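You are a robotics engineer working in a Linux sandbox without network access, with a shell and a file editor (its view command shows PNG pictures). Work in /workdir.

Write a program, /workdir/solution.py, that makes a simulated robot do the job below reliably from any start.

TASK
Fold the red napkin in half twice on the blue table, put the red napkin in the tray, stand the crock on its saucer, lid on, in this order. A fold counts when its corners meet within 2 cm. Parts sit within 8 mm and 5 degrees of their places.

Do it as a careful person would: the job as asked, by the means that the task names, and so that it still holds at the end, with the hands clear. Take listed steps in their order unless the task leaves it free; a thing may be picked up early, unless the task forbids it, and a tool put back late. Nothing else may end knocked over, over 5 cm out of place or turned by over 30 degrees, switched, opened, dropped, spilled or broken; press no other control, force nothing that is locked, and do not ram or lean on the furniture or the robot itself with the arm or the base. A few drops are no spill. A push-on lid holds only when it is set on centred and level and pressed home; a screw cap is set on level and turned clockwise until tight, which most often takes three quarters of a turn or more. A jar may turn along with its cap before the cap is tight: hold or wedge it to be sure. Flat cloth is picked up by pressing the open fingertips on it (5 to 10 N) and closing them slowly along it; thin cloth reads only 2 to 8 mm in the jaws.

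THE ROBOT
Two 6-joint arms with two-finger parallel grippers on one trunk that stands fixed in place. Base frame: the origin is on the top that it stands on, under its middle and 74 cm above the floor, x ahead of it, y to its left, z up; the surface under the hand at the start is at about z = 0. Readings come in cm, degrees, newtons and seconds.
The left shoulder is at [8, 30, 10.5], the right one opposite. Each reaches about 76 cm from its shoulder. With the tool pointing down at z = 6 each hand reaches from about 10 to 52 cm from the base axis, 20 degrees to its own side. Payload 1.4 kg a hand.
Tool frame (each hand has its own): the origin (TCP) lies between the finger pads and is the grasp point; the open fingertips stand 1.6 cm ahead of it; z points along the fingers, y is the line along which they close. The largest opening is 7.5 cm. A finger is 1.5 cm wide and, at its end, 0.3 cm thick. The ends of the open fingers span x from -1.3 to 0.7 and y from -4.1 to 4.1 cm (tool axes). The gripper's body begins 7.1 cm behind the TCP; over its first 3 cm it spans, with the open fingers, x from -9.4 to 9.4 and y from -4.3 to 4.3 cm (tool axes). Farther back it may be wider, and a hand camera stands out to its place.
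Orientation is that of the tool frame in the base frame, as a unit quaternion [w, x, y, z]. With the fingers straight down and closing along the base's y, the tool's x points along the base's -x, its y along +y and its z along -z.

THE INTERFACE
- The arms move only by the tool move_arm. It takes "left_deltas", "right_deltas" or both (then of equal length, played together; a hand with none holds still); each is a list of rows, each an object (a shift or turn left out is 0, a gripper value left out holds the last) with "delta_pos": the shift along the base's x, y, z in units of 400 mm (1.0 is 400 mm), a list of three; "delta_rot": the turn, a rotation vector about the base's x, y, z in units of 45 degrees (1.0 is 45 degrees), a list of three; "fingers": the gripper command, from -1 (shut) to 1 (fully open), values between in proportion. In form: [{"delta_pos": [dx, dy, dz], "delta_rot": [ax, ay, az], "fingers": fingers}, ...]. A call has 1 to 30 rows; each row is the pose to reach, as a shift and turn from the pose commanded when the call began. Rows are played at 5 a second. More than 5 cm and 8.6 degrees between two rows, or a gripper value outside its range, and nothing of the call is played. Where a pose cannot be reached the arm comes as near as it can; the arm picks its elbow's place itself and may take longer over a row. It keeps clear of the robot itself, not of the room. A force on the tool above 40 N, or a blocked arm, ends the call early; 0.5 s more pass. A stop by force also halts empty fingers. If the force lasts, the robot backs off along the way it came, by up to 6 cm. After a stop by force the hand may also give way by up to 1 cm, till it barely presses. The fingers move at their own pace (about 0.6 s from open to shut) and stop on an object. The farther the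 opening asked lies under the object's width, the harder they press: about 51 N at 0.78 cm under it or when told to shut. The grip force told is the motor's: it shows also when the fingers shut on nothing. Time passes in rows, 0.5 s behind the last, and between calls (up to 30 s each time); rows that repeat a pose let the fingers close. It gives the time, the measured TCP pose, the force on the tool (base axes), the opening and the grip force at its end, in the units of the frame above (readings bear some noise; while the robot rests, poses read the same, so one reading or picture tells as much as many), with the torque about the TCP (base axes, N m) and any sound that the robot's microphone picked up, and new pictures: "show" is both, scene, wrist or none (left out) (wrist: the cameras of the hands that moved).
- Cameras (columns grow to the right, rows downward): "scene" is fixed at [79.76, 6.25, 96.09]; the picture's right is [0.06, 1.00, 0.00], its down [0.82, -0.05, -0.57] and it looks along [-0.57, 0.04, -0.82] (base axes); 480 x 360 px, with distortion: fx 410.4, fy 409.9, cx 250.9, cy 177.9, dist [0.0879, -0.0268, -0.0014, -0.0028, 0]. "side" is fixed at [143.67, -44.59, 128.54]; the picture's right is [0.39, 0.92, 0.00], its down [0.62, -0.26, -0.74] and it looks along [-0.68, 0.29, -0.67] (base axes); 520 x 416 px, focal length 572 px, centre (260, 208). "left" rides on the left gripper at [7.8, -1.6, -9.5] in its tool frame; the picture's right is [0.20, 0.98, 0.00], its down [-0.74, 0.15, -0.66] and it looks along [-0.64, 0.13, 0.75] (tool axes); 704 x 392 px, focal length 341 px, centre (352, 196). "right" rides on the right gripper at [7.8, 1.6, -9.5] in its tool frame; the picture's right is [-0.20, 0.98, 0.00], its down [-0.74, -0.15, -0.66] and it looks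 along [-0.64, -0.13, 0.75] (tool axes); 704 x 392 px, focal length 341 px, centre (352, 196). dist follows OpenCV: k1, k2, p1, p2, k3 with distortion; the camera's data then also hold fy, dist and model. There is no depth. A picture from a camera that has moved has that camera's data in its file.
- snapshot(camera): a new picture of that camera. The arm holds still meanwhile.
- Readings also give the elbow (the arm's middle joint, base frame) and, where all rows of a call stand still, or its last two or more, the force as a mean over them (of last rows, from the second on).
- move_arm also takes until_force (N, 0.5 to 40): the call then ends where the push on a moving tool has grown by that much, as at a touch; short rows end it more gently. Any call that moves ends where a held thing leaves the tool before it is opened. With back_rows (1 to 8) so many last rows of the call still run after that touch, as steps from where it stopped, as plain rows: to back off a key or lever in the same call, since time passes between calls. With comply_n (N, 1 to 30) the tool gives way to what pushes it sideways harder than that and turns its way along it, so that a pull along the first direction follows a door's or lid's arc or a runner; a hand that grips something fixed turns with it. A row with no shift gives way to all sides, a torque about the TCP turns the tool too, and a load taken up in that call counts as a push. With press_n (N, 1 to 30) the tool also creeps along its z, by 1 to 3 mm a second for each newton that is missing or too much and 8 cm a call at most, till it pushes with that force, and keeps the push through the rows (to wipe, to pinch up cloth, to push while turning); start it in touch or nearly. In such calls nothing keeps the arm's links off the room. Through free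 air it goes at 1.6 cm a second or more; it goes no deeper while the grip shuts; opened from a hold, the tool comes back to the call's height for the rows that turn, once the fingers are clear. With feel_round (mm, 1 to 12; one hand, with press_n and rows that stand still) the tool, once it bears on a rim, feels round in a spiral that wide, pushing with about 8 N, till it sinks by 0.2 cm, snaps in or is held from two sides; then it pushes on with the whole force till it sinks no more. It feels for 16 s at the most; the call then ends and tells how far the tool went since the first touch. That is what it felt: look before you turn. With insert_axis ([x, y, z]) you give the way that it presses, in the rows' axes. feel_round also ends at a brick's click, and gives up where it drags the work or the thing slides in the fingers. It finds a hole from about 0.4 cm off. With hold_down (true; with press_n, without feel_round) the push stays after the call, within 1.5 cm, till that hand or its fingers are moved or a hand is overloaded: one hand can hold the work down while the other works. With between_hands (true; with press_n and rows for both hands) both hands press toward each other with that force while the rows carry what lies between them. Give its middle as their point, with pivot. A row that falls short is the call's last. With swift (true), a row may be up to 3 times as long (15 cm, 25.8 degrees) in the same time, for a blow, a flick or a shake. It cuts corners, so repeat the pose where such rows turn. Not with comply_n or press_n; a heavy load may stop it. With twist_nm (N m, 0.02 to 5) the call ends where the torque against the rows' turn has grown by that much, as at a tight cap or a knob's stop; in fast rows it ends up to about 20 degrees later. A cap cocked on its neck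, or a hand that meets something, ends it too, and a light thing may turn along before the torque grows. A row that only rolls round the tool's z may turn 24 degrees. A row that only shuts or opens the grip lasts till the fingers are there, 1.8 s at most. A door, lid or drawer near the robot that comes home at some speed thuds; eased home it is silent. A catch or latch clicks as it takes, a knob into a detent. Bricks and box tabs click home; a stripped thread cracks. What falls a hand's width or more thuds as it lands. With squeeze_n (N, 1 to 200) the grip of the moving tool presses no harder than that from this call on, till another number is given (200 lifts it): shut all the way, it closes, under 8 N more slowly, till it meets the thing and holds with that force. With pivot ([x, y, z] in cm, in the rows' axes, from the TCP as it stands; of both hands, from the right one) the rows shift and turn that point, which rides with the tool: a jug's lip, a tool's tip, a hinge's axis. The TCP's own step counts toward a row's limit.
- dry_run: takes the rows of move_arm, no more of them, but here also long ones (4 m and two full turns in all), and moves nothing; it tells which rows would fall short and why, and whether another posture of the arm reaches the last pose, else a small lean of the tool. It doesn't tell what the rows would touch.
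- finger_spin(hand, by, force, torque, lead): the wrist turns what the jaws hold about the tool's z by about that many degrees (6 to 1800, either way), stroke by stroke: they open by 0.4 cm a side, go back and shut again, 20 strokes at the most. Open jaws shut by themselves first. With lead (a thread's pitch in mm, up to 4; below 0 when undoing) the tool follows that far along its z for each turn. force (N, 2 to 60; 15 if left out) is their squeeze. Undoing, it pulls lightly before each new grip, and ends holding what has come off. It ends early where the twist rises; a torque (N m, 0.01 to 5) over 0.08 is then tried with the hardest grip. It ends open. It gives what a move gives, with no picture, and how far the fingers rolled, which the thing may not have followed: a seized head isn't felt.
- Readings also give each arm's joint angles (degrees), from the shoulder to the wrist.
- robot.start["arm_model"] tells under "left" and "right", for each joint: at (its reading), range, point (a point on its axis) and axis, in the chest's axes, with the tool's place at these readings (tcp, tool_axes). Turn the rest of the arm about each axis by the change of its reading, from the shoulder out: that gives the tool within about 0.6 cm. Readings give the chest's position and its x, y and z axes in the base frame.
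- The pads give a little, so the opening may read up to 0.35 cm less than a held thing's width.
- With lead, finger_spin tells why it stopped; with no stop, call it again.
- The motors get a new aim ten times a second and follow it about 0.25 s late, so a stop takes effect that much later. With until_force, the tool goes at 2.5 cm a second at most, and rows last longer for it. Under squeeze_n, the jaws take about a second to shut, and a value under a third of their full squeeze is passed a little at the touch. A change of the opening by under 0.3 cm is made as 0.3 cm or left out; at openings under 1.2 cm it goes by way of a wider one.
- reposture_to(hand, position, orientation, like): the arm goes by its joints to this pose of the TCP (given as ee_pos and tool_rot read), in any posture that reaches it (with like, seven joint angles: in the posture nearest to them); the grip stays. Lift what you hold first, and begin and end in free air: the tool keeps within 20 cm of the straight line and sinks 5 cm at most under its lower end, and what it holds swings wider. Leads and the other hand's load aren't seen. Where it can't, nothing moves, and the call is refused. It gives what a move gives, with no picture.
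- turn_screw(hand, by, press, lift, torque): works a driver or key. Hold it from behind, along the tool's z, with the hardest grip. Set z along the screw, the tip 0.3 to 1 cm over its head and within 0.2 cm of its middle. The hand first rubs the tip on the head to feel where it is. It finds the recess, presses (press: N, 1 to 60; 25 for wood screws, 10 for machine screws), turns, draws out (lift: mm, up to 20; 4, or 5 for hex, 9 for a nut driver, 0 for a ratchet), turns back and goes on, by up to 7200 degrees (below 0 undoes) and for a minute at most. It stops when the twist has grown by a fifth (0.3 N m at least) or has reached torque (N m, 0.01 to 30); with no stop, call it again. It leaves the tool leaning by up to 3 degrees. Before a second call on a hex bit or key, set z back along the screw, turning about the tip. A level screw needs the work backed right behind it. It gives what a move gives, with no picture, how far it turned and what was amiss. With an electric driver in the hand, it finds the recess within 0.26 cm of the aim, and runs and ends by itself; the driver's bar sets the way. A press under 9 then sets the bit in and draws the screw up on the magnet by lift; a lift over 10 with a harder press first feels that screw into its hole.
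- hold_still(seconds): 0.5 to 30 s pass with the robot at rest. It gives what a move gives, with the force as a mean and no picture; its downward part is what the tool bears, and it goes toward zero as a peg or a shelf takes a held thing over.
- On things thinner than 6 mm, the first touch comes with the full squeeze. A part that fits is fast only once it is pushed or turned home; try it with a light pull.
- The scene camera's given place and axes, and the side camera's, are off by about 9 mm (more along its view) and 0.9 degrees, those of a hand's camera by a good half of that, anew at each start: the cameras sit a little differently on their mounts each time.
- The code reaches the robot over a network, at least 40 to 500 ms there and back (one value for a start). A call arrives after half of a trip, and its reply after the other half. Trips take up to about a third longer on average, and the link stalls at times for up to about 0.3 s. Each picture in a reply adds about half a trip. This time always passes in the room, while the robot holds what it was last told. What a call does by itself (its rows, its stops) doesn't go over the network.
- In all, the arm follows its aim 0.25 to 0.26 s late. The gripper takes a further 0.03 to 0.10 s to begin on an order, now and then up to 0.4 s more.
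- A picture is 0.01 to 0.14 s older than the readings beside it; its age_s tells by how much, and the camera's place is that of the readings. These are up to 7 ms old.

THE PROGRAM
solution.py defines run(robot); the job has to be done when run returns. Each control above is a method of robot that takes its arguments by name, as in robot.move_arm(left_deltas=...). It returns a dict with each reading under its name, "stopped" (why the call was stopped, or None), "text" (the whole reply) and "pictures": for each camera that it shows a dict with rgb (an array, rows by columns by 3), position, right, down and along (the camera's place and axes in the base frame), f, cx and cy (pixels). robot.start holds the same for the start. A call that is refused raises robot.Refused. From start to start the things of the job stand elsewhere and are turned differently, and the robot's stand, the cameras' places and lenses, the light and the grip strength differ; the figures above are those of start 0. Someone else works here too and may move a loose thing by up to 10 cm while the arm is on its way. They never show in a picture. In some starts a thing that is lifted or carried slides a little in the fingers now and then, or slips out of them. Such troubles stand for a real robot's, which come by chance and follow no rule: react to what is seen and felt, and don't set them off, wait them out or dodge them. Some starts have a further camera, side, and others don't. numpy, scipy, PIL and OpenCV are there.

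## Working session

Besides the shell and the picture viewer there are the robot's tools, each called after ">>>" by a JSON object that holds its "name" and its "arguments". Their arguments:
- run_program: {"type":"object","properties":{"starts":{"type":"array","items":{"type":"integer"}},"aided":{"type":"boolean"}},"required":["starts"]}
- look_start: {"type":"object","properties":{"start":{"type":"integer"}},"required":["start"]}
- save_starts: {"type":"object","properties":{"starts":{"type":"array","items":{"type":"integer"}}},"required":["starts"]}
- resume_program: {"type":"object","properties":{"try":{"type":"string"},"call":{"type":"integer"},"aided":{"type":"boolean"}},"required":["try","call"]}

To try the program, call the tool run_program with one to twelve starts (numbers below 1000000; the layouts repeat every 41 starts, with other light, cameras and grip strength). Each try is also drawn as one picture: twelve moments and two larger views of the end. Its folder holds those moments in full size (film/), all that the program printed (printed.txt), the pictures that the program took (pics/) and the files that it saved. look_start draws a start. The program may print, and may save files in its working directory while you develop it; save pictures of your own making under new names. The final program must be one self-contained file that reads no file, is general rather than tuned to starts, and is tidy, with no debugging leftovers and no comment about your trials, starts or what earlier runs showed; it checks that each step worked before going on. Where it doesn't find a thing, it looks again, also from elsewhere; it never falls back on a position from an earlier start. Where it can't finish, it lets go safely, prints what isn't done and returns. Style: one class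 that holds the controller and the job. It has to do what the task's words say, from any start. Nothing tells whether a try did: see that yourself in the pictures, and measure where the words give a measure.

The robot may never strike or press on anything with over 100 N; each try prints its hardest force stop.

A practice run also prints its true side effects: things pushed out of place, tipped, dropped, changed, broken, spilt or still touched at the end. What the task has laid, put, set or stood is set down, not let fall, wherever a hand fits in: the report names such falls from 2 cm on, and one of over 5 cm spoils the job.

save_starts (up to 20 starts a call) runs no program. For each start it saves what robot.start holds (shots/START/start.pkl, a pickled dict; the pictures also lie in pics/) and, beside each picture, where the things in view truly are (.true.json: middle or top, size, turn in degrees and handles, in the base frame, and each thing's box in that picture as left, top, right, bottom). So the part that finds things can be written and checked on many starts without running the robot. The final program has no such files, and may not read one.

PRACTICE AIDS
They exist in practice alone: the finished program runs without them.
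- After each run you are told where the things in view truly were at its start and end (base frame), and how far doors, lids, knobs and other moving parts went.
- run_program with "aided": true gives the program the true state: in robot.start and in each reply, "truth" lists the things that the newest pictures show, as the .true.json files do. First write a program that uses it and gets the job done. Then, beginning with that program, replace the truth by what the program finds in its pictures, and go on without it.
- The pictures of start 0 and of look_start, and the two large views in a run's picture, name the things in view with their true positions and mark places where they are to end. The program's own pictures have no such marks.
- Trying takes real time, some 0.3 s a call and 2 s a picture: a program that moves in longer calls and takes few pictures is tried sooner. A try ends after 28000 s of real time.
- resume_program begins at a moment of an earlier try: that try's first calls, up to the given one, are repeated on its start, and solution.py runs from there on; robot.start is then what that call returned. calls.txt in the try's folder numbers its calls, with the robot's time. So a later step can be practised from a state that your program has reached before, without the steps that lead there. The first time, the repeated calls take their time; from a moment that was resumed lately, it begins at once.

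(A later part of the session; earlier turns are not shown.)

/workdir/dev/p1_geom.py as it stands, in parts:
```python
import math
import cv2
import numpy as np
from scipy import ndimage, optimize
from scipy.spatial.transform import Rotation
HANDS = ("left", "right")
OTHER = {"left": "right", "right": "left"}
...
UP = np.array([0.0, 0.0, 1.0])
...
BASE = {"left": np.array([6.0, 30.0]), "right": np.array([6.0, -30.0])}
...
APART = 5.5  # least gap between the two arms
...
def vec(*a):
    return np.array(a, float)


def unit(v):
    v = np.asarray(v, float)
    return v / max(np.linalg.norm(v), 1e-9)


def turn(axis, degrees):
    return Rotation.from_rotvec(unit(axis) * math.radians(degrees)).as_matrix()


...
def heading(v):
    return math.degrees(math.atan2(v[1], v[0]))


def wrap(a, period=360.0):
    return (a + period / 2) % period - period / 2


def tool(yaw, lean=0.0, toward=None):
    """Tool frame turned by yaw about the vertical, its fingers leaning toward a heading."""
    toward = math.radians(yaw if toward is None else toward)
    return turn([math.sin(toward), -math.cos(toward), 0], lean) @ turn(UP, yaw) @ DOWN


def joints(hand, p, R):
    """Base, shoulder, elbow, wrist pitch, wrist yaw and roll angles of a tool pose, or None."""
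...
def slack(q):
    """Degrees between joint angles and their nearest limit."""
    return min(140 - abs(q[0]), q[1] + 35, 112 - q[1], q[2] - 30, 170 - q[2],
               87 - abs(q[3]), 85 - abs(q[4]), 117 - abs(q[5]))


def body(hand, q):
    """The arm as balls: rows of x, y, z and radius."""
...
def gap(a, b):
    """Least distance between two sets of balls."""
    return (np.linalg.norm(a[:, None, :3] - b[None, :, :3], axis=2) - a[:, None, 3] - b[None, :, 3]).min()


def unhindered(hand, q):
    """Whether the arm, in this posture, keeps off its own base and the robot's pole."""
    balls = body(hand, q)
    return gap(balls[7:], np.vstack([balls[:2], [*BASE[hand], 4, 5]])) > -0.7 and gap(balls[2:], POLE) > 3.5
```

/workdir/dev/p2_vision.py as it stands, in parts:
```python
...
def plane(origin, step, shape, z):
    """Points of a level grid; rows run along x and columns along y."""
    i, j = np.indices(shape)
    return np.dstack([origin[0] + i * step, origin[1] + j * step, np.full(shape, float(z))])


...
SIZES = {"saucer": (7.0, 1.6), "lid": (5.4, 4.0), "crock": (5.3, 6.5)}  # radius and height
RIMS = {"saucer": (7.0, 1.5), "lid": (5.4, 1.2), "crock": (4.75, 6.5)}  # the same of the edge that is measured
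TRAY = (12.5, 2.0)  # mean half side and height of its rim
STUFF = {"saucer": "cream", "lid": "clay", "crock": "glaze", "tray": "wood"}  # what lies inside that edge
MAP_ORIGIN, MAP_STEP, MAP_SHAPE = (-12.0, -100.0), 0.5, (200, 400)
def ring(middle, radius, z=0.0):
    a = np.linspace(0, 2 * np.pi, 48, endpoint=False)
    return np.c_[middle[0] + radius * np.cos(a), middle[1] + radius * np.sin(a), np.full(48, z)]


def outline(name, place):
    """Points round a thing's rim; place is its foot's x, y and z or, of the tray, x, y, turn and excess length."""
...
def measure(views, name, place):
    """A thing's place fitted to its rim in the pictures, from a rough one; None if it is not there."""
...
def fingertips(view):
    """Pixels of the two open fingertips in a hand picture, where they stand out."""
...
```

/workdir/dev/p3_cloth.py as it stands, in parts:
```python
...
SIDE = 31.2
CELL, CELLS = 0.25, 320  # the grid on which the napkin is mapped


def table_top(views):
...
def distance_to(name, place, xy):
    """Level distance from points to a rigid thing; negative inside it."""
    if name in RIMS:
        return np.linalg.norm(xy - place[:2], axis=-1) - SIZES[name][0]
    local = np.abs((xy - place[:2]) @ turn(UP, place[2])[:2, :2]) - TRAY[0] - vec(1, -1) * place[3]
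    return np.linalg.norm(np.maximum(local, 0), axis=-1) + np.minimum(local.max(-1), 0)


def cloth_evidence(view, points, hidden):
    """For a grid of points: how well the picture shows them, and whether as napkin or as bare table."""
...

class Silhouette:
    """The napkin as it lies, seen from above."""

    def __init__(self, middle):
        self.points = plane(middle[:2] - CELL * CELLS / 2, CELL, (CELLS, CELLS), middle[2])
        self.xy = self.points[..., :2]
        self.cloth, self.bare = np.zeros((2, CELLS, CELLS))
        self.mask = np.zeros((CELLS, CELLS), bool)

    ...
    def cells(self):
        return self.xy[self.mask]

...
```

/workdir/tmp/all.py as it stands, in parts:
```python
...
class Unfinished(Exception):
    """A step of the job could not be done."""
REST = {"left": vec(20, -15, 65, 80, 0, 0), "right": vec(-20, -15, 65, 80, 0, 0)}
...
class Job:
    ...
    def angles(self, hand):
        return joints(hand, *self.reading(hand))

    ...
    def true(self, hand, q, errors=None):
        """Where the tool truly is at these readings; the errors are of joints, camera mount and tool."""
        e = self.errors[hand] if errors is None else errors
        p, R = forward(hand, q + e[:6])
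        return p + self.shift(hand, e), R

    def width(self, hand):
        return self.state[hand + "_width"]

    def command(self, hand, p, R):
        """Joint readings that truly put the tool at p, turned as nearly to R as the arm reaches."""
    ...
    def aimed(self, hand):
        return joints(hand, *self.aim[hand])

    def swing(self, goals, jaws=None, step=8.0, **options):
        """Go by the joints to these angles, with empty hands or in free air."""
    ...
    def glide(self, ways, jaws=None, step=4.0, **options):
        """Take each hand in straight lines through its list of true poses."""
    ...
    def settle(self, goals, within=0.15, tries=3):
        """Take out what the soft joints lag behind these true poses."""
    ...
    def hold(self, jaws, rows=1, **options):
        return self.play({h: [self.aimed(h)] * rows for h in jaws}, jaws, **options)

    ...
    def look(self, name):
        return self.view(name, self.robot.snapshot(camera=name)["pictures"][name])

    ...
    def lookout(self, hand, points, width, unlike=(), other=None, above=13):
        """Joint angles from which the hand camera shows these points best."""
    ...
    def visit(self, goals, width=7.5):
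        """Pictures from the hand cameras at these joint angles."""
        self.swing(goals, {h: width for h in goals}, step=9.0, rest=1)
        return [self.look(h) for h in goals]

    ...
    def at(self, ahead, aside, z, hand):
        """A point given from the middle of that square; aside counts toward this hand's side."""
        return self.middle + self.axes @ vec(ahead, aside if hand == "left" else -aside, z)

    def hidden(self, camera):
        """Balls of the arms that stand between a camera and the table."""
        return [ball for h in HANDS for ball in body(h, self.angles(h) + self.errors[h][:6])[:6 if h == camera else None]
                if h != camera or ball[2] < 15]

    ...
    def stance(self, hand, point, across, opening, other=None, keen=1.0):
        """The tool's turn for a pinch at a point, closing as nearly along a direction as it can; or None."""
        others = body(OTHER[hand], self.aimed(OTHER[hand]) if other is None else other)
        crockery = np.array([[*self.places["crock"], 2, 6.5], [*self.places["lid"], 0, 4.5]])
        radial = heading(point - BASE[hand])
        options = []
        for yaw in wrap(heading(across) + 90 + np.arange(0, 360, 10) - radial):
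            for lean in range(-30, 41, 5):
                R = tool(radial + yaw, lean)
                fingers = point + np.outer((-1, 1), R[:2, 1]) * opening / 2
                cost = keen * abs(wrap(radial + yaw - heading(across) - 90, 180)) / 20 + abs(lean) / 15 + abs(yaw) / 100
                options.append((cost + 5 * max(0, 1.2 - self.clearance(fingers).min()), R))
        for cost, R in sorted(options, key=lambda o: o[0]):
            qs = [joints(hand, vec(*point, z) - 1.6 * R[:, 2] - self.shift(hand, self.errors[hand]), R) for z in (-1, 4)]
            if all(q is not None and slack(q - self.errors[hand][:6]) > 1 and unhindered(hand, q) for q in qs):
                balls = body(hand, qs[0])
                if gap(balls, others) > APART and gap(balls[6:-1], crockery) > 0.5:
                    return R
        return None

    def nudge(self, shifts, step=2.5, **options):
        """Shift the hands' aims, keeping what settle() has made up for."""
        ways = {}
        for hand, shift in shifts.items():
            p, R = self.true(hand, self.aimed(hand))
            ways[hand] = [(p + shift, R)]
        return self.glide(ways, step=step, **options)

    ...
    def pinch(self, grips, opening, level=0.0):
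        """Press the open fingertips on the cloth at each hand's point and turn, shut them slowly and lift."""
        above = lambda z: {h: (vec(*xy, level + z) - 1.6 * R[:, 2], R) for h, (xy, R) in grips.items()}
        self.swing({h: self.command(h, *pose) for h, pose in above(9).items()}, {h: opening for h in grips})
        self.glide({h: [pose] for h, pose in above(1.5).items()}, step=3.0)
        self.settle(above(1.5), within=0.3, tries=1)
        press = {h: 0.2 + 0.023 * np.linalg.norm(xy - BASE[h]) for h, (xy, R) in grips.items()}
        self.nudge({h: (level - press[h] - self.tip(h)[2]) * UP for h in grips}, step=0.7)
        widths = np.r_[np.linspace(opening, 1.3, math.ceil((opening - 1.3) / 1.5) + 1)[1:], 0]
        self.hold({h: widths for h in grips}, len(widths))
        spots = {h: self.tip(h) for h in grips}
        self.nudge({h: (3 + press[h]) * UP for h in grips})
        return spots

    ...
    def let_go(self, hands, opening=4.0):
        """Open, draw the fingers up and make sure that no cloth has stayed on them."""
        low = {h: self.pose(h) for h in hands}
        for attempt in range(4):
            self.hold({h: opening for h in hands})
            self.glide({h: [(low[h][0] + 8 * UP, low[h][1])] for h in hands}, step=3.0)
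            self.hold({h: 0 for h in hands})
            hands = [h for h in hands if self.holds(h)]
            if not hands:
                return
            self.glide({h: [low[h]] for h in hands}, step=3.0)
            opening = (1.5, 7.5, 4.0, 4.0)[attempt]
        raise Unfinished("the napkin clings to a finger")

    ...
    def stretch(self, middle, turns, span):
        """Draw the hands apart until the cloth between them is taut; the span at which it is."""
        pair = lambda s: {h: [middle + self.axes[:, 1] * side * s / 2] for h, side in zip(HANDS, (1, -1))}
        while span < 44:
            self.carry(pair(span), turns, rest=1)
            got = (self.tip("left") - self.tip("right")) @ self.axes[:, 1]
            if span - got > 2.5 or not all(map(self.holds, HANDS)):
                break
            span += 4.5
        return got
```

View /workdir/tmp/m.png

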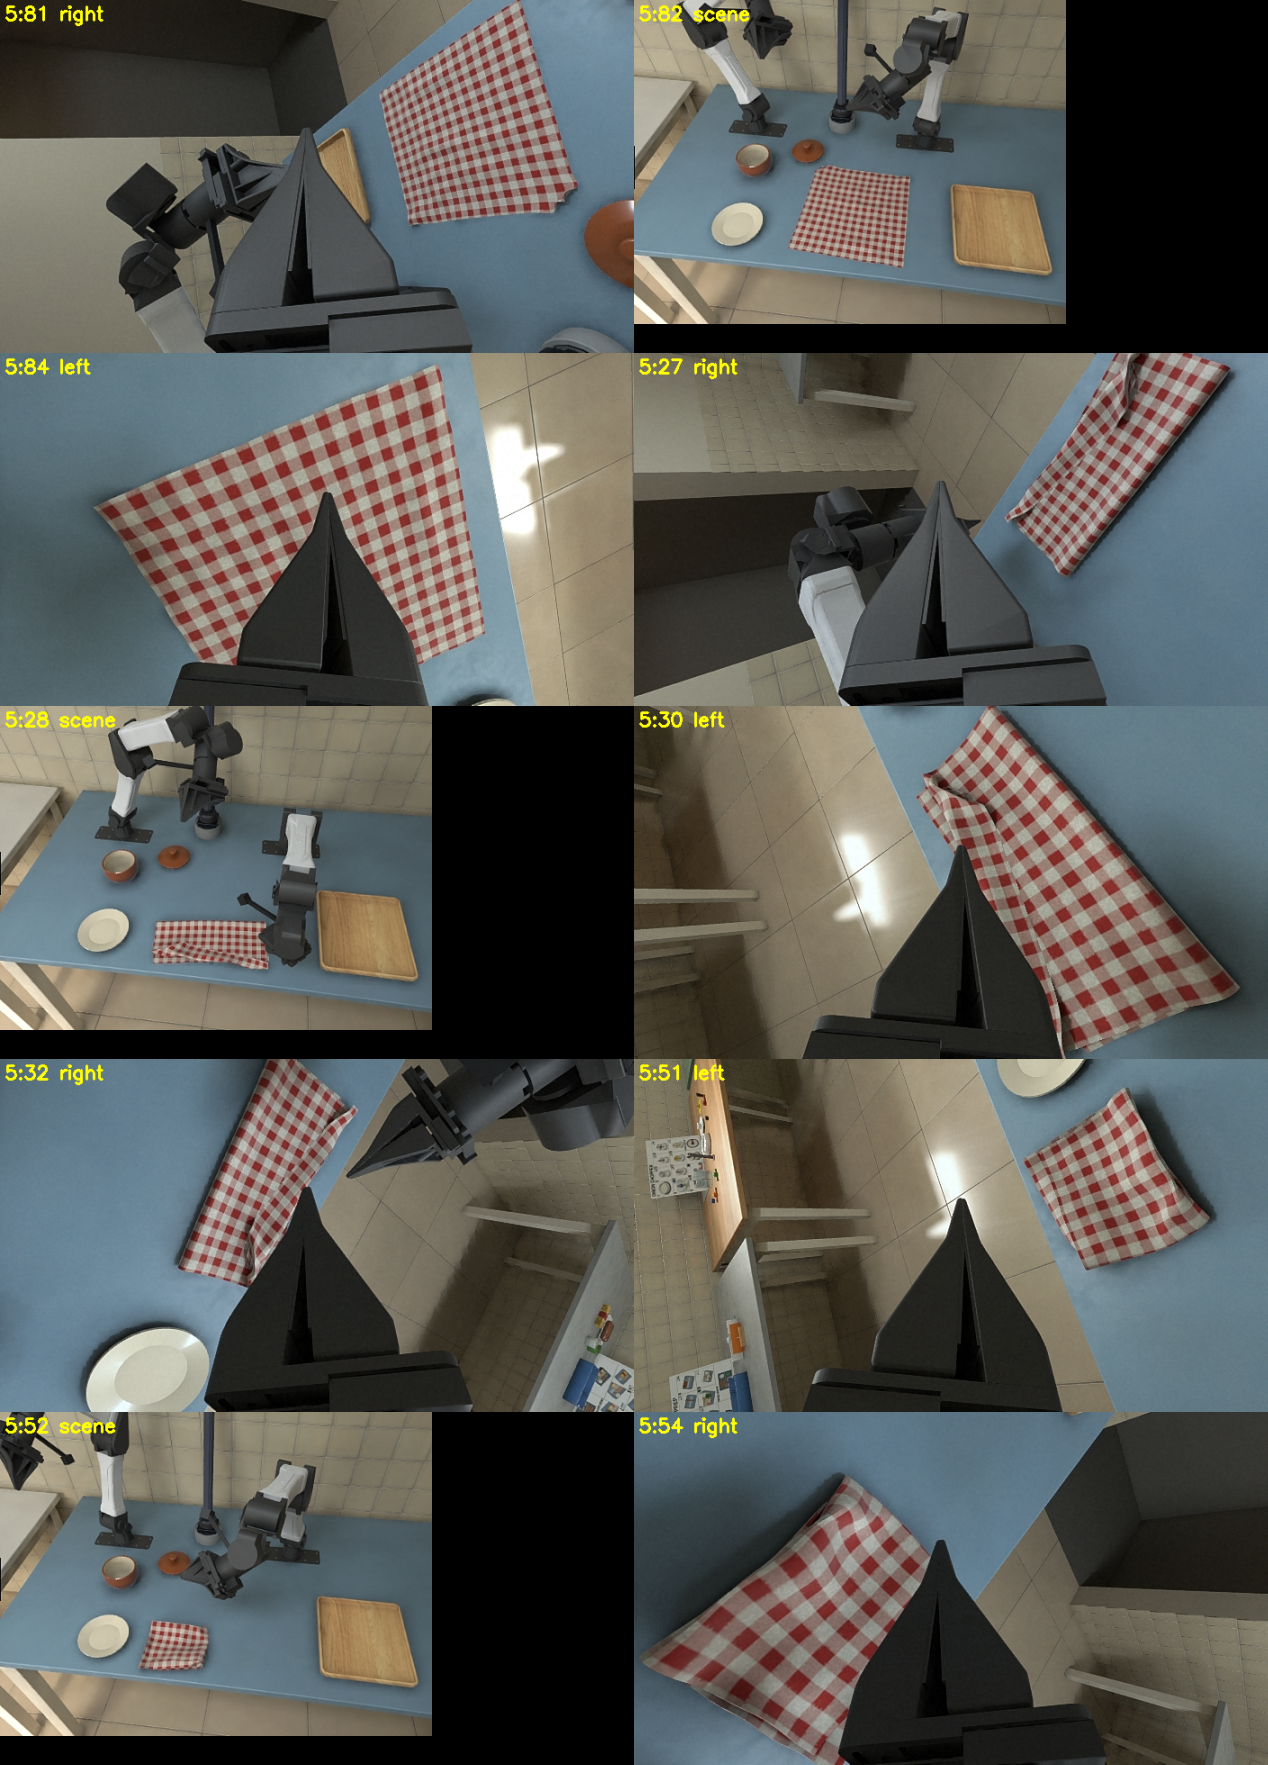

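```bash
cd /workdir; python3 - <<'EOF'
import re
p='dev/p1_geom.py'; s=open(p).read()
s=s.replace("import math\nimport cv2","import math\nfrom collections import namedtuple\n\nimport cv2")
open(p,'w').write(s)

p='dev/p3_cloth.py'; s=open(p).read()
s=s[:s.index("class Silhouette")]
s=s.replace('''CELL, CELLS = 0.25, 320  # the grid on which the napkin is mapped
''','''CELL, CELLS = 0.25, 320  # the grid on which the napkin is mapped
Shape = namedtuple("Shape", "cells rim area")  # the napkin as it lies, seen from above
''')
s+='''def silhouette(cloth, bare):
    """Mask of the largest patch where the evidence speaks for the napkin."""
    square = np.ones((3, 3), np.uint8)
    mask = cv2.morphologyEx((cloth > bare).astype(np.uint8), cv2.MORPH_CLOSE, square)
    mask = cv2.morphologyEx(ndimage.binary_fill_holes(mask).astype(np.uint8), cv2.MORPH_OPEN, square)
    count, labels, stats, _ = cv2.connectedComponentsWithStats(cv2.dilate(mask, square))
    return mask * (labels == 1 + stats[1:, cv2.CC_STAT_AREA].argmax()) if count > 1 else mask


def shape_of(xy, mask):
    contours = cv2.findContours(mask, cv2.RETR_EXTERNAL, cv2.CHAIN_APPROX_NONE)[0]
    return Shape(xy[mask > 0], xy[0, 0] + CELL * np.vstack(contours)[:, 0, ::-1], mask.sum() * CELL ** 2)


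def inward(shape, point, radius=4.0):
    """The way from a point of the outline into the cloth."""
    return unit(shape.cells[np.linalg.norm(shape.cells - point, axis=1) < radius].mean(0) - point)


def nearest(points, point):
    return points[np.linalg.norm(points - point, axis=1).argmin()]


def corners(shape, ahead):
    """Corners of the four straight sides that fit the outline: far left, near left, near right, far right."""
    rim = shape.rim
    box = cv2.boxPoints(cv2.minAreaRect(rim.astype(np.float32))).astype(float)
    for reach in (2.5, 1.2, 0.7):
        lines = []
        for a, b in zip(box, np.roll(box, -1, 0)):
            along = unit(b - a)
            s, off = (rim - a) @ along, (rim - a) @ (-along[1], along[0])
            used = (s > 1) & (s < np.linalg.norm(b - a) - 1) & (np.abs(off) < reach)
            if used.sum() > 12:
                fit = cv2.fitLine(rim[used].astype(np.float32), cv2.DIST_L1, 0, 0.01, 0.01)[:, 0].astype(float)
                if abs(fit[:2] @ along) > 0.95:
                    along, a = fit[:2], fit[2:]
            normal = vec(-along[1], along[0])
            normal *= np.sign(normal @ (a - box.mean(0)))
            lines.append([*normal, normal @ a + CELL / 2])
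        lines = np.array(lines)
        box = np.array([np.linalg.lstsq(lines[[k - 1, k], :2], lines[[k - 1, k], 2], rcond=None)[0] for k in range(4)])
    box = box[np.argsort([heading(c - box.mean(0)) for c in box])]
    return np.roll(box, -np.argmax([unit(box[k] - box[(k + 1) % 4]) @ ahead[:2] for k in range(4)]), 0)


def sides(box):
    """Lengths of the left, near, right and far side."""
    return np.linalg.norm(box - np.roll(box, -1, 0), axis=1)


def blunt(shape, box):
    """How far the cloth falls short of each corner."""
    return np.array([np.linalg.norm(nearest(shape.rim, c) - c) for c in box])


def ragged(shape, box):
    """How far the outline strays from the four sides."""
    polygon = box.astype(np.float32)
    return np.percentile([abs(cv2.pointPolygonTest(polygon, (float(x), float(y)), True)) for x, y in shape.rim], 98)
'''
open(p,'w').write(s)
EOF
cat > dev/p5_spread.py <<'EOF'

    # ------------------------------------------------------------ room on the table

    def clearance(self, xy, things=STUFF):
        """Level distance from points to the nearest of these things or part of the robot's stand."""
        gaps = [distance_to(n, self.places[n], xy) for n in things] + [np.linalg.norm(xy, axis=-1) - 6]
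        for hand in HANDS:
            local = np.abs(xy - BASE[hand]) - (4.5, 10)
            gaps.append(np.linalg.norm(np.maximum(local, 0), axis=-1) + np.minimum(local.max(-1), 0))
        return np.min(gaps, axis=0)

    def room(self, things):
        """The coarse map's points, and their distance from these things and the table's edge."""
        xy = plane(MAP_ORIGIN, MAP_STEP, MAP_SHAPE, 0)[..., :2]
        room = np.minimum(self.clearance(xy, things), cv2.distanceTransform(self.top, cv2.DIST_L2, 3) * MAP_STEP + 1)
        return xy, np.where((self.top > 0) & (xy[..., 0] > 0), room, -50).astype(np.float32)

    def best_zone(self, things):
        """Merit, middle and turn of the best square among these things on which to lay the napkin out."""
        xy, room = self.room(things)
        grid = (np.indices((91, 91)) - 45.0).transpose(1, 2, 0) * MAP_STEP
        best = (-np.inf,)
        for angle in range(-50, 51, 5):
            axes = turn(UP, angle)[:2, :2]
            score = cv2.erode(room, (np.abs(grid @ axes).max(2) <= SIDE / 2).astype(np.uint8))
            score = np.minimum(score, 4) + 2 * np.minimum(score, 0)
            for hand, side in zip(HANDS, (1, -1)):
                near, far = (np.linalg.norm(xy + axes @ (u, 14 * side) - BASE[hand], axis=2) for u in (-14, 14))
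                score = score - 0.1 * np.maximum(far - 46, 0) - 0.7 * np.maximum(np.maximum(near, far) - 57, 0)
                score = score - 0.25 * np.maximum(19 - near, 0)
                score = score - 0.3 * np.maximum(19 - np.linalg.norm(xy + axes @ (-14, 14 * side), axis=2), 0)
            best = max(best, (score.max() - abs(angle) / 15, *xy[np.unravel_index(score.argmax(), score.shape)], angle))
        return best

    def plan_zone(self):
        """Choose that square; the things that have to make way for it."""
        options = []
        for movable in ((), ("lid",), ("crock",), ("lid", "crock")):
            merit, *zone = self.best_zone([n for n in STUFF if n not in movable])
            options.append((merit - 4 * len(movable), zone, movable))
            if max(options)[0] > 3 - 4 * max(1, len(movable)):
                break
        merit, zone, movable = max(options)
        self.middle, self.axes = vec(*zone[:2], 0), turn(UP, zone[2])
        self.near = min(HANDS, key=lambda h: np.linalg.norm(self.middle[:2] - BASE[h]))
        self.far = OTHER[self.near]
        return movable

    def at(self, ahead, aside, z, hand):
        """A point given from the middle of that square; aside counts toward this hand's side."""
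        return self.middle + self.axes @ vec(ahead, aside if hand == "left" else -aside, z)

    # ------------------------------------------------------------ handling cloth

    def hidden(self, camera):
        """Balls of the arms that stand between a camera and the table."""
        return [ball for h in HANDS for ball in body(h, self.angles(h) + self.errors[h][:6])[:6 if h == camera else None]
                if h != camera or ball[2] < 15]

    def map_napkin(self, hands, guess, matters=None, sharp=3.2):
        """Picture the napkin, which should lie about a ring of points, till its outline is known where it matters."""
        points = plane(guess.mean(0)[:2] - CELL * CELLS / 2, CELL, (CELLS, CELLS), guess[0, 2])
        evidence = np.zeros((2, CELLS, CELLS))
        used = {h: [] for h in hands}
        wanted = guess
        for k in range(4):
            hand = min(hands, key=lambda h: np.linalg.norm(wanted.mean(0)[:2] - BASE[h]) + 12 * len(used[h]))
            used[hand].append(self.lookout(hand, wanted, 0.0, used[hand]))
            views = self.visit({hand: used[hand][-1]}, 0.0) + ([] if k else [self.look("scene")])
            for view in views:
                evidence = np.maximum(evidence, cloth_evidence(view, points, self.hidden(view["name"])))
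            mask = silhouette(*evidence)
            if mask.sum() * CELL ** 2 > 30:
                edge = cv2.morphologyEx(mask, cv2.MORPH_GRADIENT, np.ones((7, 7), np.uint8)) > 0
                wanted = points[edge & (evidence.max(0) < sharp)]
                wanted = wanted[matters(wanted[:, :2])] if matters else wanted
                if len(wanted) < 40:
                    break
        if mask.sum() * CELL ** 2 <= 30:
            raise Unfinished("the napkin is not to be seen")
        self.places["napkin"] = points[mask > 0].mean(0)
        return shape_of(points[..., :2], mask)

    def stance(self, hand, point, across, opening, other=None, leeway=90, leaning=0):
        """The tool's turn for a pinch at a point, closing as nearly along a direction as it can; or None."""
        others = body(OTHER[hand], self.aimed(OTHER[hand]) if other is None else other)
        crockery = np.array([[*self.places["crock"][:2], 2, 6.5], [*self.places["lid"][:2], 0, 4.5]])
        options = []
        for step in range(0, 360, 10):
            yaw, off = heading(across) + 90 + step, abs(wrap(step, 180))
            fingers = point + np.outer((-1, 1), turn(UP, yaw)[:2, 1]) * opening / 2
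            room = min(self.clearance(fingers, RIMS).min(), np.abs(distance_to("tray", self.places["tray"], fingers)).min())
            cost = off / 20 + abs(wrap(yaw - heading(point - BASE[hand]))) / 100 + 5 * max(0, 1.2 - room)
            if off <= leeway and room > 0.3:
                options += [(cost + abs(lean - leaning) / 15, yaw, lean) for lean in range(-30, 41, 5)]
        for cost, yaw, lean in sorted(options):
            R = tool(yaw, lean)
            qs = [joints(hand, vec(*point, z) - 1.6 * R[:, 2] - self.shift(hand, self.errors[hand]), R) for z in (-1, 4)]
            if all(q is not None and slack(q - self.errors[hand][:6]) > 1 and unhindered(hand, q) for q in qs):
                balls = body(hand, qs[0])
                if gap(balls, others) > APART and gap(balls[6:-1], crockery) > 0.5:
                    return R
        return None

    def stances(self, points, across, opening, leeway=90):
        """Points and turns for a pinch with both hands at once; or None."""
        grips, other = {}, REST[self.near]
        for hand in (self.far, self.near):
            R = self.stance(hand, points[hand], across[hand], opening, other, leeway)
            if R is None:
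                return None
            grips[hand], other = (points[hand], R), self.command(hand, vec(*points[hand], 1.5), R)
        return grips

    def nudge(self, shifts, step=2.5, **options):
        """Shift the hands' aims, keeping what settle() has made up for."""
        ways = {}
        for hand, shift in shifts.items():
            p, R = self.true(hand, self.aimed(hand))
            ways[hand] = [(p + shift, R)]
        return self.glide(ways, step=step, **options)

    def tip(self, hand):
        p, R = self.pose(hand)
        return p + 1.6 * R[:, 2]

    def level(self, xy):
        """Height of what lies under a point: the table or the tray's floor."""
        return 0.6 if distance_to("tray", self.places["tray"], xy[:2]) < 0 else 0.0

    def pinch(self, grips, opening, within=0.3):
        """Press the open fingertips on the cloth at each hand's point and turn, shut them slowly and lift."""
        above = lambda z: {h: (vec(*xy, self.level(xy) + z) - 1.6 * R[:, 2], R) for h, (xy, R) in grips.items()}
        self.swing({h: self.command(h, *pose) for h, pose in above(9).items()}, {h: opening for h in grips})
        self.glide({h: [pose] for h, pose in above(2).items()}, step=3.0)
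        self.settle(above(2), within, tries=2)
        if any(np.linalg.norm(self.tip(h)[:2] - xy) > 1 for h, (xy, R) in grips.items()):
            self.nudge({h: 7 * UP for h in grips})
            raise Unfinished("a hand did not get to the napkin")
        press = {h: 0.2 + 0.023 * np.linalg.norm(xy - BASE[h]) for h, (xy, R) in grips.items()}
        self.nudge({h: (self.level(xy) - press[h] - self.tip(h)[2]) * UP for h, (xy, R) in grips.items()}, step=0.7)
        widths = np.r_[np.linspace(opening, 1.3, math.ceil((opening - 1.3) / 1.5) + 1)[1:], 0]
        self.hold({h: widths for h in grips}, len(widths))
        spots = {h: self.tip(h) for h in grips}
        self.nudge({h: (3 + press[h]) * UP for h in grips})
        return spots

    def holds(self, hand):
        return self.jaws[hand] == 0 and self.width(hand) > 0.04

    def let_go(self, hands, opening=4.0):
        """Open, draw the fingers back and make sure that no cloth has stayed on them."""
        low = {h: self.pose(h) for h in hands}
        for attempt in range(4):
            self.hold({h: opening for h in hands})
            self.glide({h: [(low[h][0] - 4 * low[h][1][:, 2] + z * UP, low[h][1]) for z in (0, 5)] for h in hands}, step=3.0)
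            self.hold({h: 0 for h in hands})
            hands = [h for h in hands if self.holds(h)]
            if not hands:
                return
            self.glide({h: [(low[h][0] + UP, low[h][1])] for h in hands}, step=3.0)
            opening = (1.5, 7.5, 4.0, 4.0)[attempt]
        raise Unfinished("the napkin clings to a finger")

    def carry(self, ways, turns, step=4.0, rest=0):
        """Take the fingertips that hold the napkin through these points, the tools turned as given where they reach so."""
        poses = {}
        for hand, way in ways.items():
            Rs = [self.true(hand, self.command(hand, p + 1.5 * UP, turns[hand]))[1] for p in way]
            poses[hand] = [(p - 1.6 * R[:, 2], R) for p, R in zip(way, Rs)]
        arrived = self.glide(poses, step=step, rest=rest)
        if not all(map(self.holds, ways)):
            raise Unfinished("the napkin slipped out of the fingers")
        return arrived

    def radial(self, hand, p, lean=15):
        return tool(heading(p[:2] - BASE[hand]), lean)

    def put_down(self):
        """Lower whatever the hands still hold of the napkin onto the table, and clear them."""
        hands = [h for h in HANDS if self.holds(h)]
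        idle = [h for h in HANDS if h not in hands]
        if idle:
            self.nudge({h: max(0.1, 10 - self.tip(h)[2]) * UP for h in idle})
            self.swing({h: REST[h] for h in idle})
        if hands:
            ends = {h: self.tip(h) * (1, 1, 0) + 3 * UP if self.tip(h)[2] < 7 else self.at(-5, 11, 3, h) for h in hands}
            self.glide({h: [(p + 1.6 * UP, self.radial(h, p))] for h, p in ends.items()})
            self.let_go(hands)

    # ------------------------------------------------------------ laying the napkin out

    def take(self, hand, shape, merit, inset=1.0):
        """Pinch the napkin just inside the best point of its outline that the hand can get at; where it is held."""
        merit = np.array(merit, float)
        for _ in range(12):
            point = shape.rim[merit.argmax()]
            way = inward(shape, point)
            if self.stance(hand, point + inset * way, way, 4.0) is not None:
                break
            merit[np.linalg.norm(shape.rim - point, axis=1) < 3] -= 100
        for deeper, opening in ((0, 4.0), (1, 5.5)):
            R = self.stance(hand, point + (inset + deeper) * way, way, opening)
            if R is not None:
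                spot = self.pinch({hand: (point + (inset + deeper) * way, R)}, opening)[hand]
                if self.holds(hand):
                    return spot
        raise Unfinished("the napkin could not be pinched")

    def stretch(self, middle, turns, span):
        """Draw the hands apart until the cloth between them is taut; the span at which it is."""
        while True:
            self.carry({h: [middle + self.axes[:, 1] * side * span / 2] for h, side in zip(HANDS, (1, -1))}, turns, rest=1)
            got = (self.tip("left") - self.tip("right")) @ self.axes[:, 1]
            if span - got > 2.5 or span > 39.5:
                return got
            span += 4.5

    def lay_out(self, span, taut):
        """Lift the napkin with both hands, this far apart, and lay it on the table toward the robot."""
        def pair(ahead, z, span):
            edge = max(14, span / 2)
            return {self.far: self.at(ahead, edge, z, self.far), self.near: self.at(ahead, edge - span, z, self.far)}

        def through(*stops, **options):
            self.carry({h: [stop[h] for stop in stops] for h in HANDS}, turns, **options)
        turns = {h: self.radial(h, self.at(-5, 14, 0, h)) for h in HANDS}
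        raised = pair(4, 33, span - 2)
        through({h: vec(*(0.96 * self.tip(h) + 0.04 * self.tip(OTHER[h]))[:2], 16) for h in HANDS}, raised)
        if not taut:
            span = self.stretch(sum(raised.values()) / 2, turns, span + 2) + 0.3
        deep = 29 if span < 34 else 25
        ahead = deep - 5
        while np.linalg.norm(pair(ahead, 0, span)[self.far][:2] - BASE[self.far]) > 68:
            ahead -= 1
        through(pair(ahead, deep + 3, span), rest=3)
        through(pair(ahead - 3, deep - 1, span), pair(-13, 1.5 if span < 32 else 3.5, span), step=3.0)
        return span

    def lift_heap(self, hand, shape):
        """Take the napkin by a point that sticks out and let it hang."""
        self.swing({OTHER[hand]: REST[OTHER[hand]]})
        merit = np.linalg.norm(shape.rim - shape.cells.mean(0), axis=1)
        merit -= 3 * np.maximum(3 - np.abs(self.clearance(shape.rim)), 0)
        merit -= np.maximum(np.linalg.norm(shape.rim - BASE[hand], axis=1) - 52, 0)
        here = self.take(hand, shape, merit, 2.0)
        self.carry({hand: [vec(*(0.8 * here + 0.2 * self.middle)[:2], 30)]}, {hand: self.radial(hand, here)})

    def open_out(self, shape):
        """From a heap to a nearly flat napkin: a corner hangs lowest, and the next lies between it and the first hold."""
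        near, far = self.near, self.far
        ahead = self.axes[:2, 0]
        if np.linalg.norm(shape.rim - BASE[near], axis=1).min() > 50:
            self.lift_heap(far, shape)
            self.carry({far: [self.at(0, 12, 42, far), self.at(0, -3, 4, far)]}, {far: self.radial(far, self.middle)})
            self.let_go([far])
            return
        self.lift_heap(near, shape)
        top, end = self.at(2, 24, 40, far), self.at(-4, -20, 9, far)
        self.carry({near: [self.at(2, 10, 45, far), top]}, {near: self.radial(near, top)}, rest=3)
        self.carry({near: [end]}, {near: tool(0.6 * heading(top - end) + 0.4 * heading(end[:2] - BASE[near]), 25)})
        way = unit((top - end)[:2])
        shape = self.map_napkin([far], ring(self.at(0, 5, 0, far), 9, 0.3), lambda xy: (xy - end[:2]) @ way > 15)
        span = np.linalg.norm(self.take(far, shape, shape.rim @ way) - end)
        for again in (True, True, True, False):
            span = self.lay_out(span, taut=False)
            self.let_go([near])
            corner = self.tip(far)[:2]
            shape = self.map_napkin([near], ring(self.at(6, 0, 0, far), 15, 0.3), lambda xy: (xy - corner) @ ahead > 12)
            if not again or span < 33 and ((shape.cells - corner) @ ahead > 12).sum() * CELL ** 2 > 270:
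                break
            merit = (shape.rim - corner) @ ahead - 100 * (np.linalg.norm(shape.rim - corner, axis=1) > 30.5)
            span = np.linalg.norm(self.take(near, shape, merit)[:2] - corner)
        self.let_go([far])

    def lay_again(self, shape, box):
        """Lay a nearly flat napkin out anew by two of its corners; False if it has no such pair in reach."""
        for left, right in ((0, 3), (1, 2)):
            ends = dict(zip(HANDS, (nearest(shape.rim, box[left]), nearest(shape.rim, box[right]))))
            if not 25 < np.linalg.norm(ends["left"] - ends["right"]) < 34:
                continue
            ways = {h: inward(shape, p) for h, p in ends.items()}
            grips = self.stances({h: p + 1.1 * ways[h] for h, p in ends.items()}, ways, 4.0)
            if grips is None:
                continue
            self.swing(REST)
            spots = self.pinch(grips, 4.0)
            for hand in HANDS:
                if not self.holds(hand):
                    spots.update(self.pinch({hand: (ends[hand] + 2.1 * ways[hand], grips[hand][1])}, 5.5))
            span = np.linalg.norm(spots["left"] - spots["right"])
            self.lay_out(span, taut=False)
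            self.let_go(HANDS)
            return True
        return False

    def is_flat(self, shape, box):
        return np.abs(sides(box) - SIDE).max() < 1.5 and blunt(shape, box).max() < 1.2 and ragged(shape, box) < 1.0

    def spread(self):
        """Lay the napkin out flat; the grips for its first fold."""
        guess, relays = ring(self.places["napkin"], 11, 0.3), 0
        for _ in range(8):
            shape = self.map_napkin(HANDS, guess)
            box = corners(shape, self.axes[:, 0])
            grips = self.crease_grips(box) if self.is_flat(shape, box) else None
            if grips:
                return grips
            relays = relays + 1 if shape.area > 600 and relays < 3 and self.lay_again(shape, box) else 0
            if not relays:
                self.open_out(shape)
            guess = ring(self.middle, 19, 0.3)
        raise Unfinished("the napkin would not lie flat")
EOF
cat > dev/p6_fold.py <<'EOF'

    # ------------------------------------------------------------ folding

    OPENING, SLANT = 5.0, 30

    def crease_grips(self, box):
        """Both hands' grips at the ends of the flat napkin's middle line; or None."""
        left, right = (box[0] + box[1]) / 2, (box[2] + box[3]) / 2
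        along = unit(left - right)
        across = vec(along[1], -along[0])
        return self.stances({"left": left - 2 * along, "right": right + 2 * along}, {h: across for h in HANDS}, self.OPENING, 0)

    def trail(self, ends, way):
        """Lift the doubled napkin till it hangs, then lower it along a way so that it lies flat behind the fingertips."""
        hang = SIDE / 2 + 3
        upright, slanted = {}, {}
        for hand, end in ends.items():
            radial, roll = heading(end[:2] - BASE[hand]), heading(self.pose(hand)[1][:, 1]) - 90
            roll = wrap(roll - heading(self.tip(hand)[:2] - BASE[hand]))
            yaws = [wrap(heading(way) + side - radial) for side in (-90, 90)]
            yaw = radial + min(yaws, key=lambda y: abs(y - roll) + 1000 * (abs(y) > 108))
            upright[hand], slanted[hand] = tool(yaw), tool(yaw, self.SLANT, heading(-way))
        self.carry({h: [self.tip(h) * (1, 1, 0) + (hang + 1) * UP] for h in ends}, {h: self.pose(h)[1] for h in ends}, step=3.0)
        self.carry({h: [p - (hang + 2) * way + hang * UP] for h, p in ends.items()}, upright, step=3.0, rest=3)
        self.carry({h: [p - (hang + 2) * way * s + (1.4 + (hang - 1.4) * s ** 1.15) * UP for s in (0.75, 0.5, 0.25, 0)]
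                    for h, p in ends.items()}, slanted, step=2.2)
        self.let_go(list(ends), 3.0)

    def folded(self, middle, ahead, length, height):
        """The corners of the folded napkin, if it is as neat as it should be."""
        shape = self.map_napkin(HANDS, ring(middle, 0.4 * length + 4, height), sharp=6.0)
        box = corners(shape, ahead)
        if not self.is_neat(shape, box, length):
            raise Unfinished("the napkin's corners do not meet")
        return box

    def is_neat(self, shape, box, length):
        return np.abs(sides(box) - (SIDE / 2, length, SIDE / 2, length)).max() < 1.3 and ragged(shape, box) < 1.0

    def fold_once(self, grips):
        """Lift the flat napkin by its middle line and lay it down doubled; its corners then."""
        self.swing(REST)
        spots = self.pinch(grips, self.OPENING, within=0.15)
        span = np.linalg.norm(spots["left"] - spots["right"])
        self.trail({h: self.at(-6, span / 2, 0, h) for h in HANDS}, -self.axes[:, 0])
        return self.folded(self.middle, self.axes[:, 0], SIDE, 0.6)

    def fold_again(self, box):
        """The same across the first fold, with one hand; the corners then, the new crease between the near two."""
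        hand = self.near
        self.swing({self.far: REST[self.far]})
        along = unit(box[0] + box[1] - box[2] - box[3])
        R = self.stance(hand, box.mean(0), along, self.OPENING + 1, leeway=0, leaning=10)
        if R is None:
            raise Unfinished("the napkin's middle is out of reach")
        self.pinch({hand: (box.mean(0), R)}, self.OPENING + 1, within=0.15)
        way = self.at(0, 1, 0, hand) - self.middle
        self.trail({hand: self.middle + 6 * way}, way)
        return self.folded(self.middle, -way, SIDE / 2, 1.0)

    def in_tray(self, box):
        return distance_to("tray", self.places["tray"], box).max() < -1.2

    def to_tray(self, box):
        """Take the folded napkin by its last crease and lay it in the middle of the tray."""
        hand = min(HANDS, key=lambda h: np.linalg.norm(self.places["tray"][:2] - BASE[h]))
        self.swing({OTHER[hand]: REST[OTHER[hand]]})
        for _ in range(3):
            tray = self.locate("tray", hand)
            along = unit(box[0] + box[3] - box[1] - box[2])
            point = (box[1] + box[2]) / 2 + 1.5 * along
            R = self.stance(hand, point, along, 6.0, leeway=10, leaning=10)
            if R is None:
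                raise Unfinished("the folded napkin is out of reach")
            self.pinch({hand: (point, R)}, 6.0)
            middle = vec(*tray[:2], self.level(tray))
            way = min((turn(UP, tray[2] + 90 * k)[:, 0] for k in range(4)), key=lambda w: w[:2] @ (tray[:2] - BASE[hand]))
            if self.holds(hand):
                self.trail({hand: middle + 5.5 * way}, way)
                box = self.folded(middle, -way, SIDE / 2, 1.6)
            else:
                box = self.folded(box.mean(0), along, SIDE / 2, 1.0)
            if self.in_tray(box):
                return
        raise Unfinished("the napkin did not get into the tray")
EOF
cat > dev/p7_crock.py <<'EOF'

    # ------------------------------------------------------------ the crockery

    def locate(self, name, hand):
        """Where a rigid thing stands now, measured from close by; it is looked for if it has left its place."""
        used, views = [], []
        for _ in range(5):
            place = self.places[name]
            used.append(self.lookout(hand, outline(name, place)[::4], 0.0, used))
            views += self.visit({hand: used[-1]}, 0.0)
            found = measure(views[-1:], name, place)
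            if found is not None and np.linalg.norm(found[:2] - place[:2]) < 1.5:
                self.places[name] = found
                return found
            if found is None:
                views.append(self.look("scene"))
                found = spot(views, name, [(self.places[n], 15 if n == "tray" else 4) for n in STUFF if n != name])
            if found is not None:
                self.places[name] = found
        raise Unfinished(f"the {name} is not to be seen")

    def grasp(self, name, hand, lean, side, place):
        """The tool's pose on the crock's rim or the lid's knob, when its foot is at a place."""
        aside, height, depth = GRASPS[name][:3]
        R = self.radial(hand, place, lean)
        return place + height * UP + side * aside * R[:, 1] - depth * R[:, 2], R

    def plan_move(self, name, goal):
        """The hand, its lean and the side of the rim with which a thing gets to a goal upright; or None."""
        start = self.places[name]
        top = max(start[2], goal[2]) + 5
        others = np.array([[*self.places[n][:2], self.places[n][2] + z, r] for n, z, r in (("crock", 2, 6.5), ("lid", 0, 4.5))
                           if np.linalg.norm(self.places[n][:2] - start[:2]) > 3])
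        for hand in sorted(HANDS, key=lambda h: max(np.linalg.norm(p[:2] - BASE[h]) for p in (start, goal))):
            rested = body(OTHER[hand], REST[OTHER[hand]])
            for lean in (0, 5, 10, 15, 20, 25, 30, 35, 40, -10, -20):
                for side in (1, -1) if hand == "left" else (-1, 1):
                    poses = [self.grasp(name, hand, lean, side, vec(*p[:2], z)) for p in (start, goal) for z in (p[2] - 1, top)]
                    qs = [joints(hand, p - self.shift(hand, self.errors[hand]), R) for p, R in poses]
                    if all(q is not None and slack(q - self.errors[hand][:6]) > 2.5 and unhindered(hand, q)
                           and gap(body(hand, q), rested) > APART for q in qs):
                        if not len(others) or gap(body(hand, qs[0])[6:-1], others) > 0.5:
                            return hand, lean, side
        return None

    def move(self, name, goal):
        """Take the crock or the lid and set its foot down at a goal; False if it was missed or lost."""
        plan = self.plan_move(name, goal)
        if plan is None:
            raise Unfinished(f"the {name} cannot be reached")
        hand, (opening, thinnest) = plan[0], GRASPS[name][3:]
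        pose = lambda place: self.grasp(name, *plan, place)
        held = lambda: self.width(hand) > thinnest
        self.swing({OTHER[hand]: REST[OTHER[hand]], hand: self.command(hand, *pose(self.places[name] + 8 * UP))},
                   {hand: opening}, rest=1)
        start = measure([self.look(hand)], name, self.places[name])
        if start is None or np.linalg.norm(start - self.places[name]) > 1.5:
            return False
        self.glide({hand: [pose(start + 3 * UP)]}, step=2.5)
        self.settle({hand: pose(start + 3 * UP)})
        if self.nudge({hand: -3 * UP}, step=1.0):
            self.settle({hand: pose(start)}, tries=2)
            self.hold({hand: 0}, 2)
        if self.holds(hand) and held():
            radius, angle = zip(*[(np.linalg.norm(p[:2] - BASE[hand]), heading(p[:2] - BASE[hand])) for p in (start, goal)])
            way = [vec(*BASE[hand], 0) + r * turn(UP, a)[:, 0] for r, a in zip(np.linspace(*radius, 7), np.linspace(*angle, 7))]
            passed = [self.places[n][2] + SIZES[n][1] for n in SIZES if n != name
                      and distance_to(n, self.places[n], np.array(way)[:, :2]).min() < SIZES[name][0] + 1.5]
            top = max(passed + [start[2], goal[2], 0.5]) + 1.8
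            self.glide({hand: [pose(vec(*start[:2], top))]}, step=1.5)
            self.settle({hand: pose(vec(*start[:2], top))}, within=0.4, tries=2)
            sag = self.true(hand, self.aimed(hand))[0][2] - self.pose(hand)[0][2]
            if held() and self.glide({hand: [pose(p + (top + sag) * UP) for p in way[1:]]}, step=2.2) and held():
                self.set_down(name, hand, pose, goal, top)
                self.places[name] = np.array(goal)
        self.hold({hand: opening})
        self.nudge({hand: 8 * UP})
        return self.places[name] is not start and np.array_equal(self.places[name], goal)

    def set_down(self, name, hand, pose, goal, top):
        """From above the goal: see how the thing sits in the fingers, centre it and lower it till it stands."""
        over = vec(*goal[:2], min(top, goal[2] + 1.6))
        self.nudge({hand: (over[2] - top) * UP}, step=1.0)
        self.settle({hand: pose(over)})
        seen = measure([self.look(hand)], name, over + self.pose(hand)[0] - pose(over)[0])
        if seen is not None and np.linalg.norm(seen - over) < 2.5:
            p, R = self.pose(hand)
            self.settle({hand: (p + (over - seen) * (1, 1, 0), pose(over)[1])}, within=0.1)
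        self.nudge({hand: (goal[2] - 0.9 - over[2]) * UP}, step=0.4, rest=1)

    def nearer_hand(self, name):
        return min(HANDS, key=lambda h: np.linalg.norm(self.places[name][:2] - BASE[h]))

    def stack(self, name, base, rise):
        """Set one thing centred on another, its foot so much higher."""
        for _ in range(5):
            hand = self.nearer_hand(base)
            under = self.locate(base, hand)
            self.locate(name, self.nearer_hand(name))
            if self.move(name, under + rise * UP):
                if np.linalg.norm((self.locate(name, hand) - under)[:2]) < 0.45:
                    return
        raise Unfinished(f"the {name} is not centred on the {base}")

    def make_way(self, name):
        """Stand the crock or the lid clear of where the napkin is to be laid out."""
        xy, room = self.room([n for n in STUFF if n != name])
        beside = np.abs((xy - self.middle[:2]) @ self.axes[:2, :2]).max(2) - SIDE / 2
        room = np.minimum(np.minimum(room, beside - 3), np.linalg.norm(xy - self.places["napkin"][:2], axis=2) - 11)
        cost = np.linalg.norm(xy - self.places[name][:2], axis=2) + 20 * np.maximum(SIZES[name][0] + 3 - room, 0)
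        free = xy.reshape(-1, 2)[np.argsort(cost.ravel())[:3000:10]]
        for _ in range(4):
            self.locate(name, self.nearer_hand(name))
            goal = next((vec(*p, 0) for p in free if self.plan_move(name, vec(*p, 0))), None)
            if goal is None or self.move(name, goal):
                return
EOF
python3 - <<'EOF'
p='/workdir/dev/p2_vision.py'; s=open(p).read()
s=s.replace('''TRAY = (12.5''','''# Of a grasp: how far aside and how high it lies, its depth past the TCP, the opening before and the least after it.
GRASPS = {"crock": (5.0, 5.3, 0.3, 3.2, 0.1), "lid": (0.0, 3.4, 0.7, 5.0, 0.8)}
WELL, SEAT = 0.5, 5.7  # height of the crock's foot on the saucer, and of the lid's foot over the crock's
TRAY = (12.5''')
open(p,'w').write(s)
EOF
cat shots/0/pics/*scene*.true.json | head -c 2500; ls shots
```

```text
{"time_s": 0.0, "things": [{"name": "red napkin", "centre": [37.9, 9.1, 2.0], "corners": [[29.0, 13.9, 0.2], [35.4, -0.5, 0.1], [44.2, 6.7, 0.1], [41.3, 16.8, 2.1]], "top_z": 6.9, "own_corners": [[44.2, 6.7, 0.1], [40.2, 15.4, 0.1], [29.0, 13.9, 0.2], [40.5, 4.3, 2.8]], "lies_open": 0.18, "box": [213, 226, 285, 291]}, {"name": "blue table", "top": [19.5, 10.0, 0.0], "size": [138.0, 73.0], "yaw": 90.0}, {"name": "tray tray", "top": [38.0, 45.0, 0.6], "size": [22.8, 24.8], "yaw": 90.0}, {"name": "saucer", "centre": [38.6, -16.1, 0.8], "size": [14.0, 14.0, 1.6], "yaw": 8.0, "tilt": 0, "foot_top_z": [0.0, 1.6], "box": [118, 244, 178, 299]}, {"name": "soup crock", "centre": [27.6, -35.5, 3.3], "size": [10.6, 10.6, 6.5], "yaw": 54.0, "tilt": 0, "foot_top_z": [0.0, 6.5], "box": [47, 208, 94, 251]}, {"name": "crock lid", "centre": [14.9, -9.9, 2.0], "size": [10.8, 10.8, 4.0], "yaw": -35.0, "tilt": 0, "foot_top_z": [0.0, 4.0], "box": [158, 174, 197, 206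]}, {"name": "tray", "centre": [38.0, 45.0, 1.1], "size": [24.0, 26.0, 2.2], "yaw": 90.0, "tilt": 0, "foot_top_z": [0.0, 2.2], "box": [335, 203, 460, 307]}]}0
1
10
100
102
103
11
12
13
14
141
143
15
16
17
18
182
19
2
20
21
22
223
23
24
25
26
27
28
29
3
30
31
32
33
34
35
36
37
38
39
4
42
43
46
49
5
50
55
59
6
61
62
64
69
7
8
87
9
96
```

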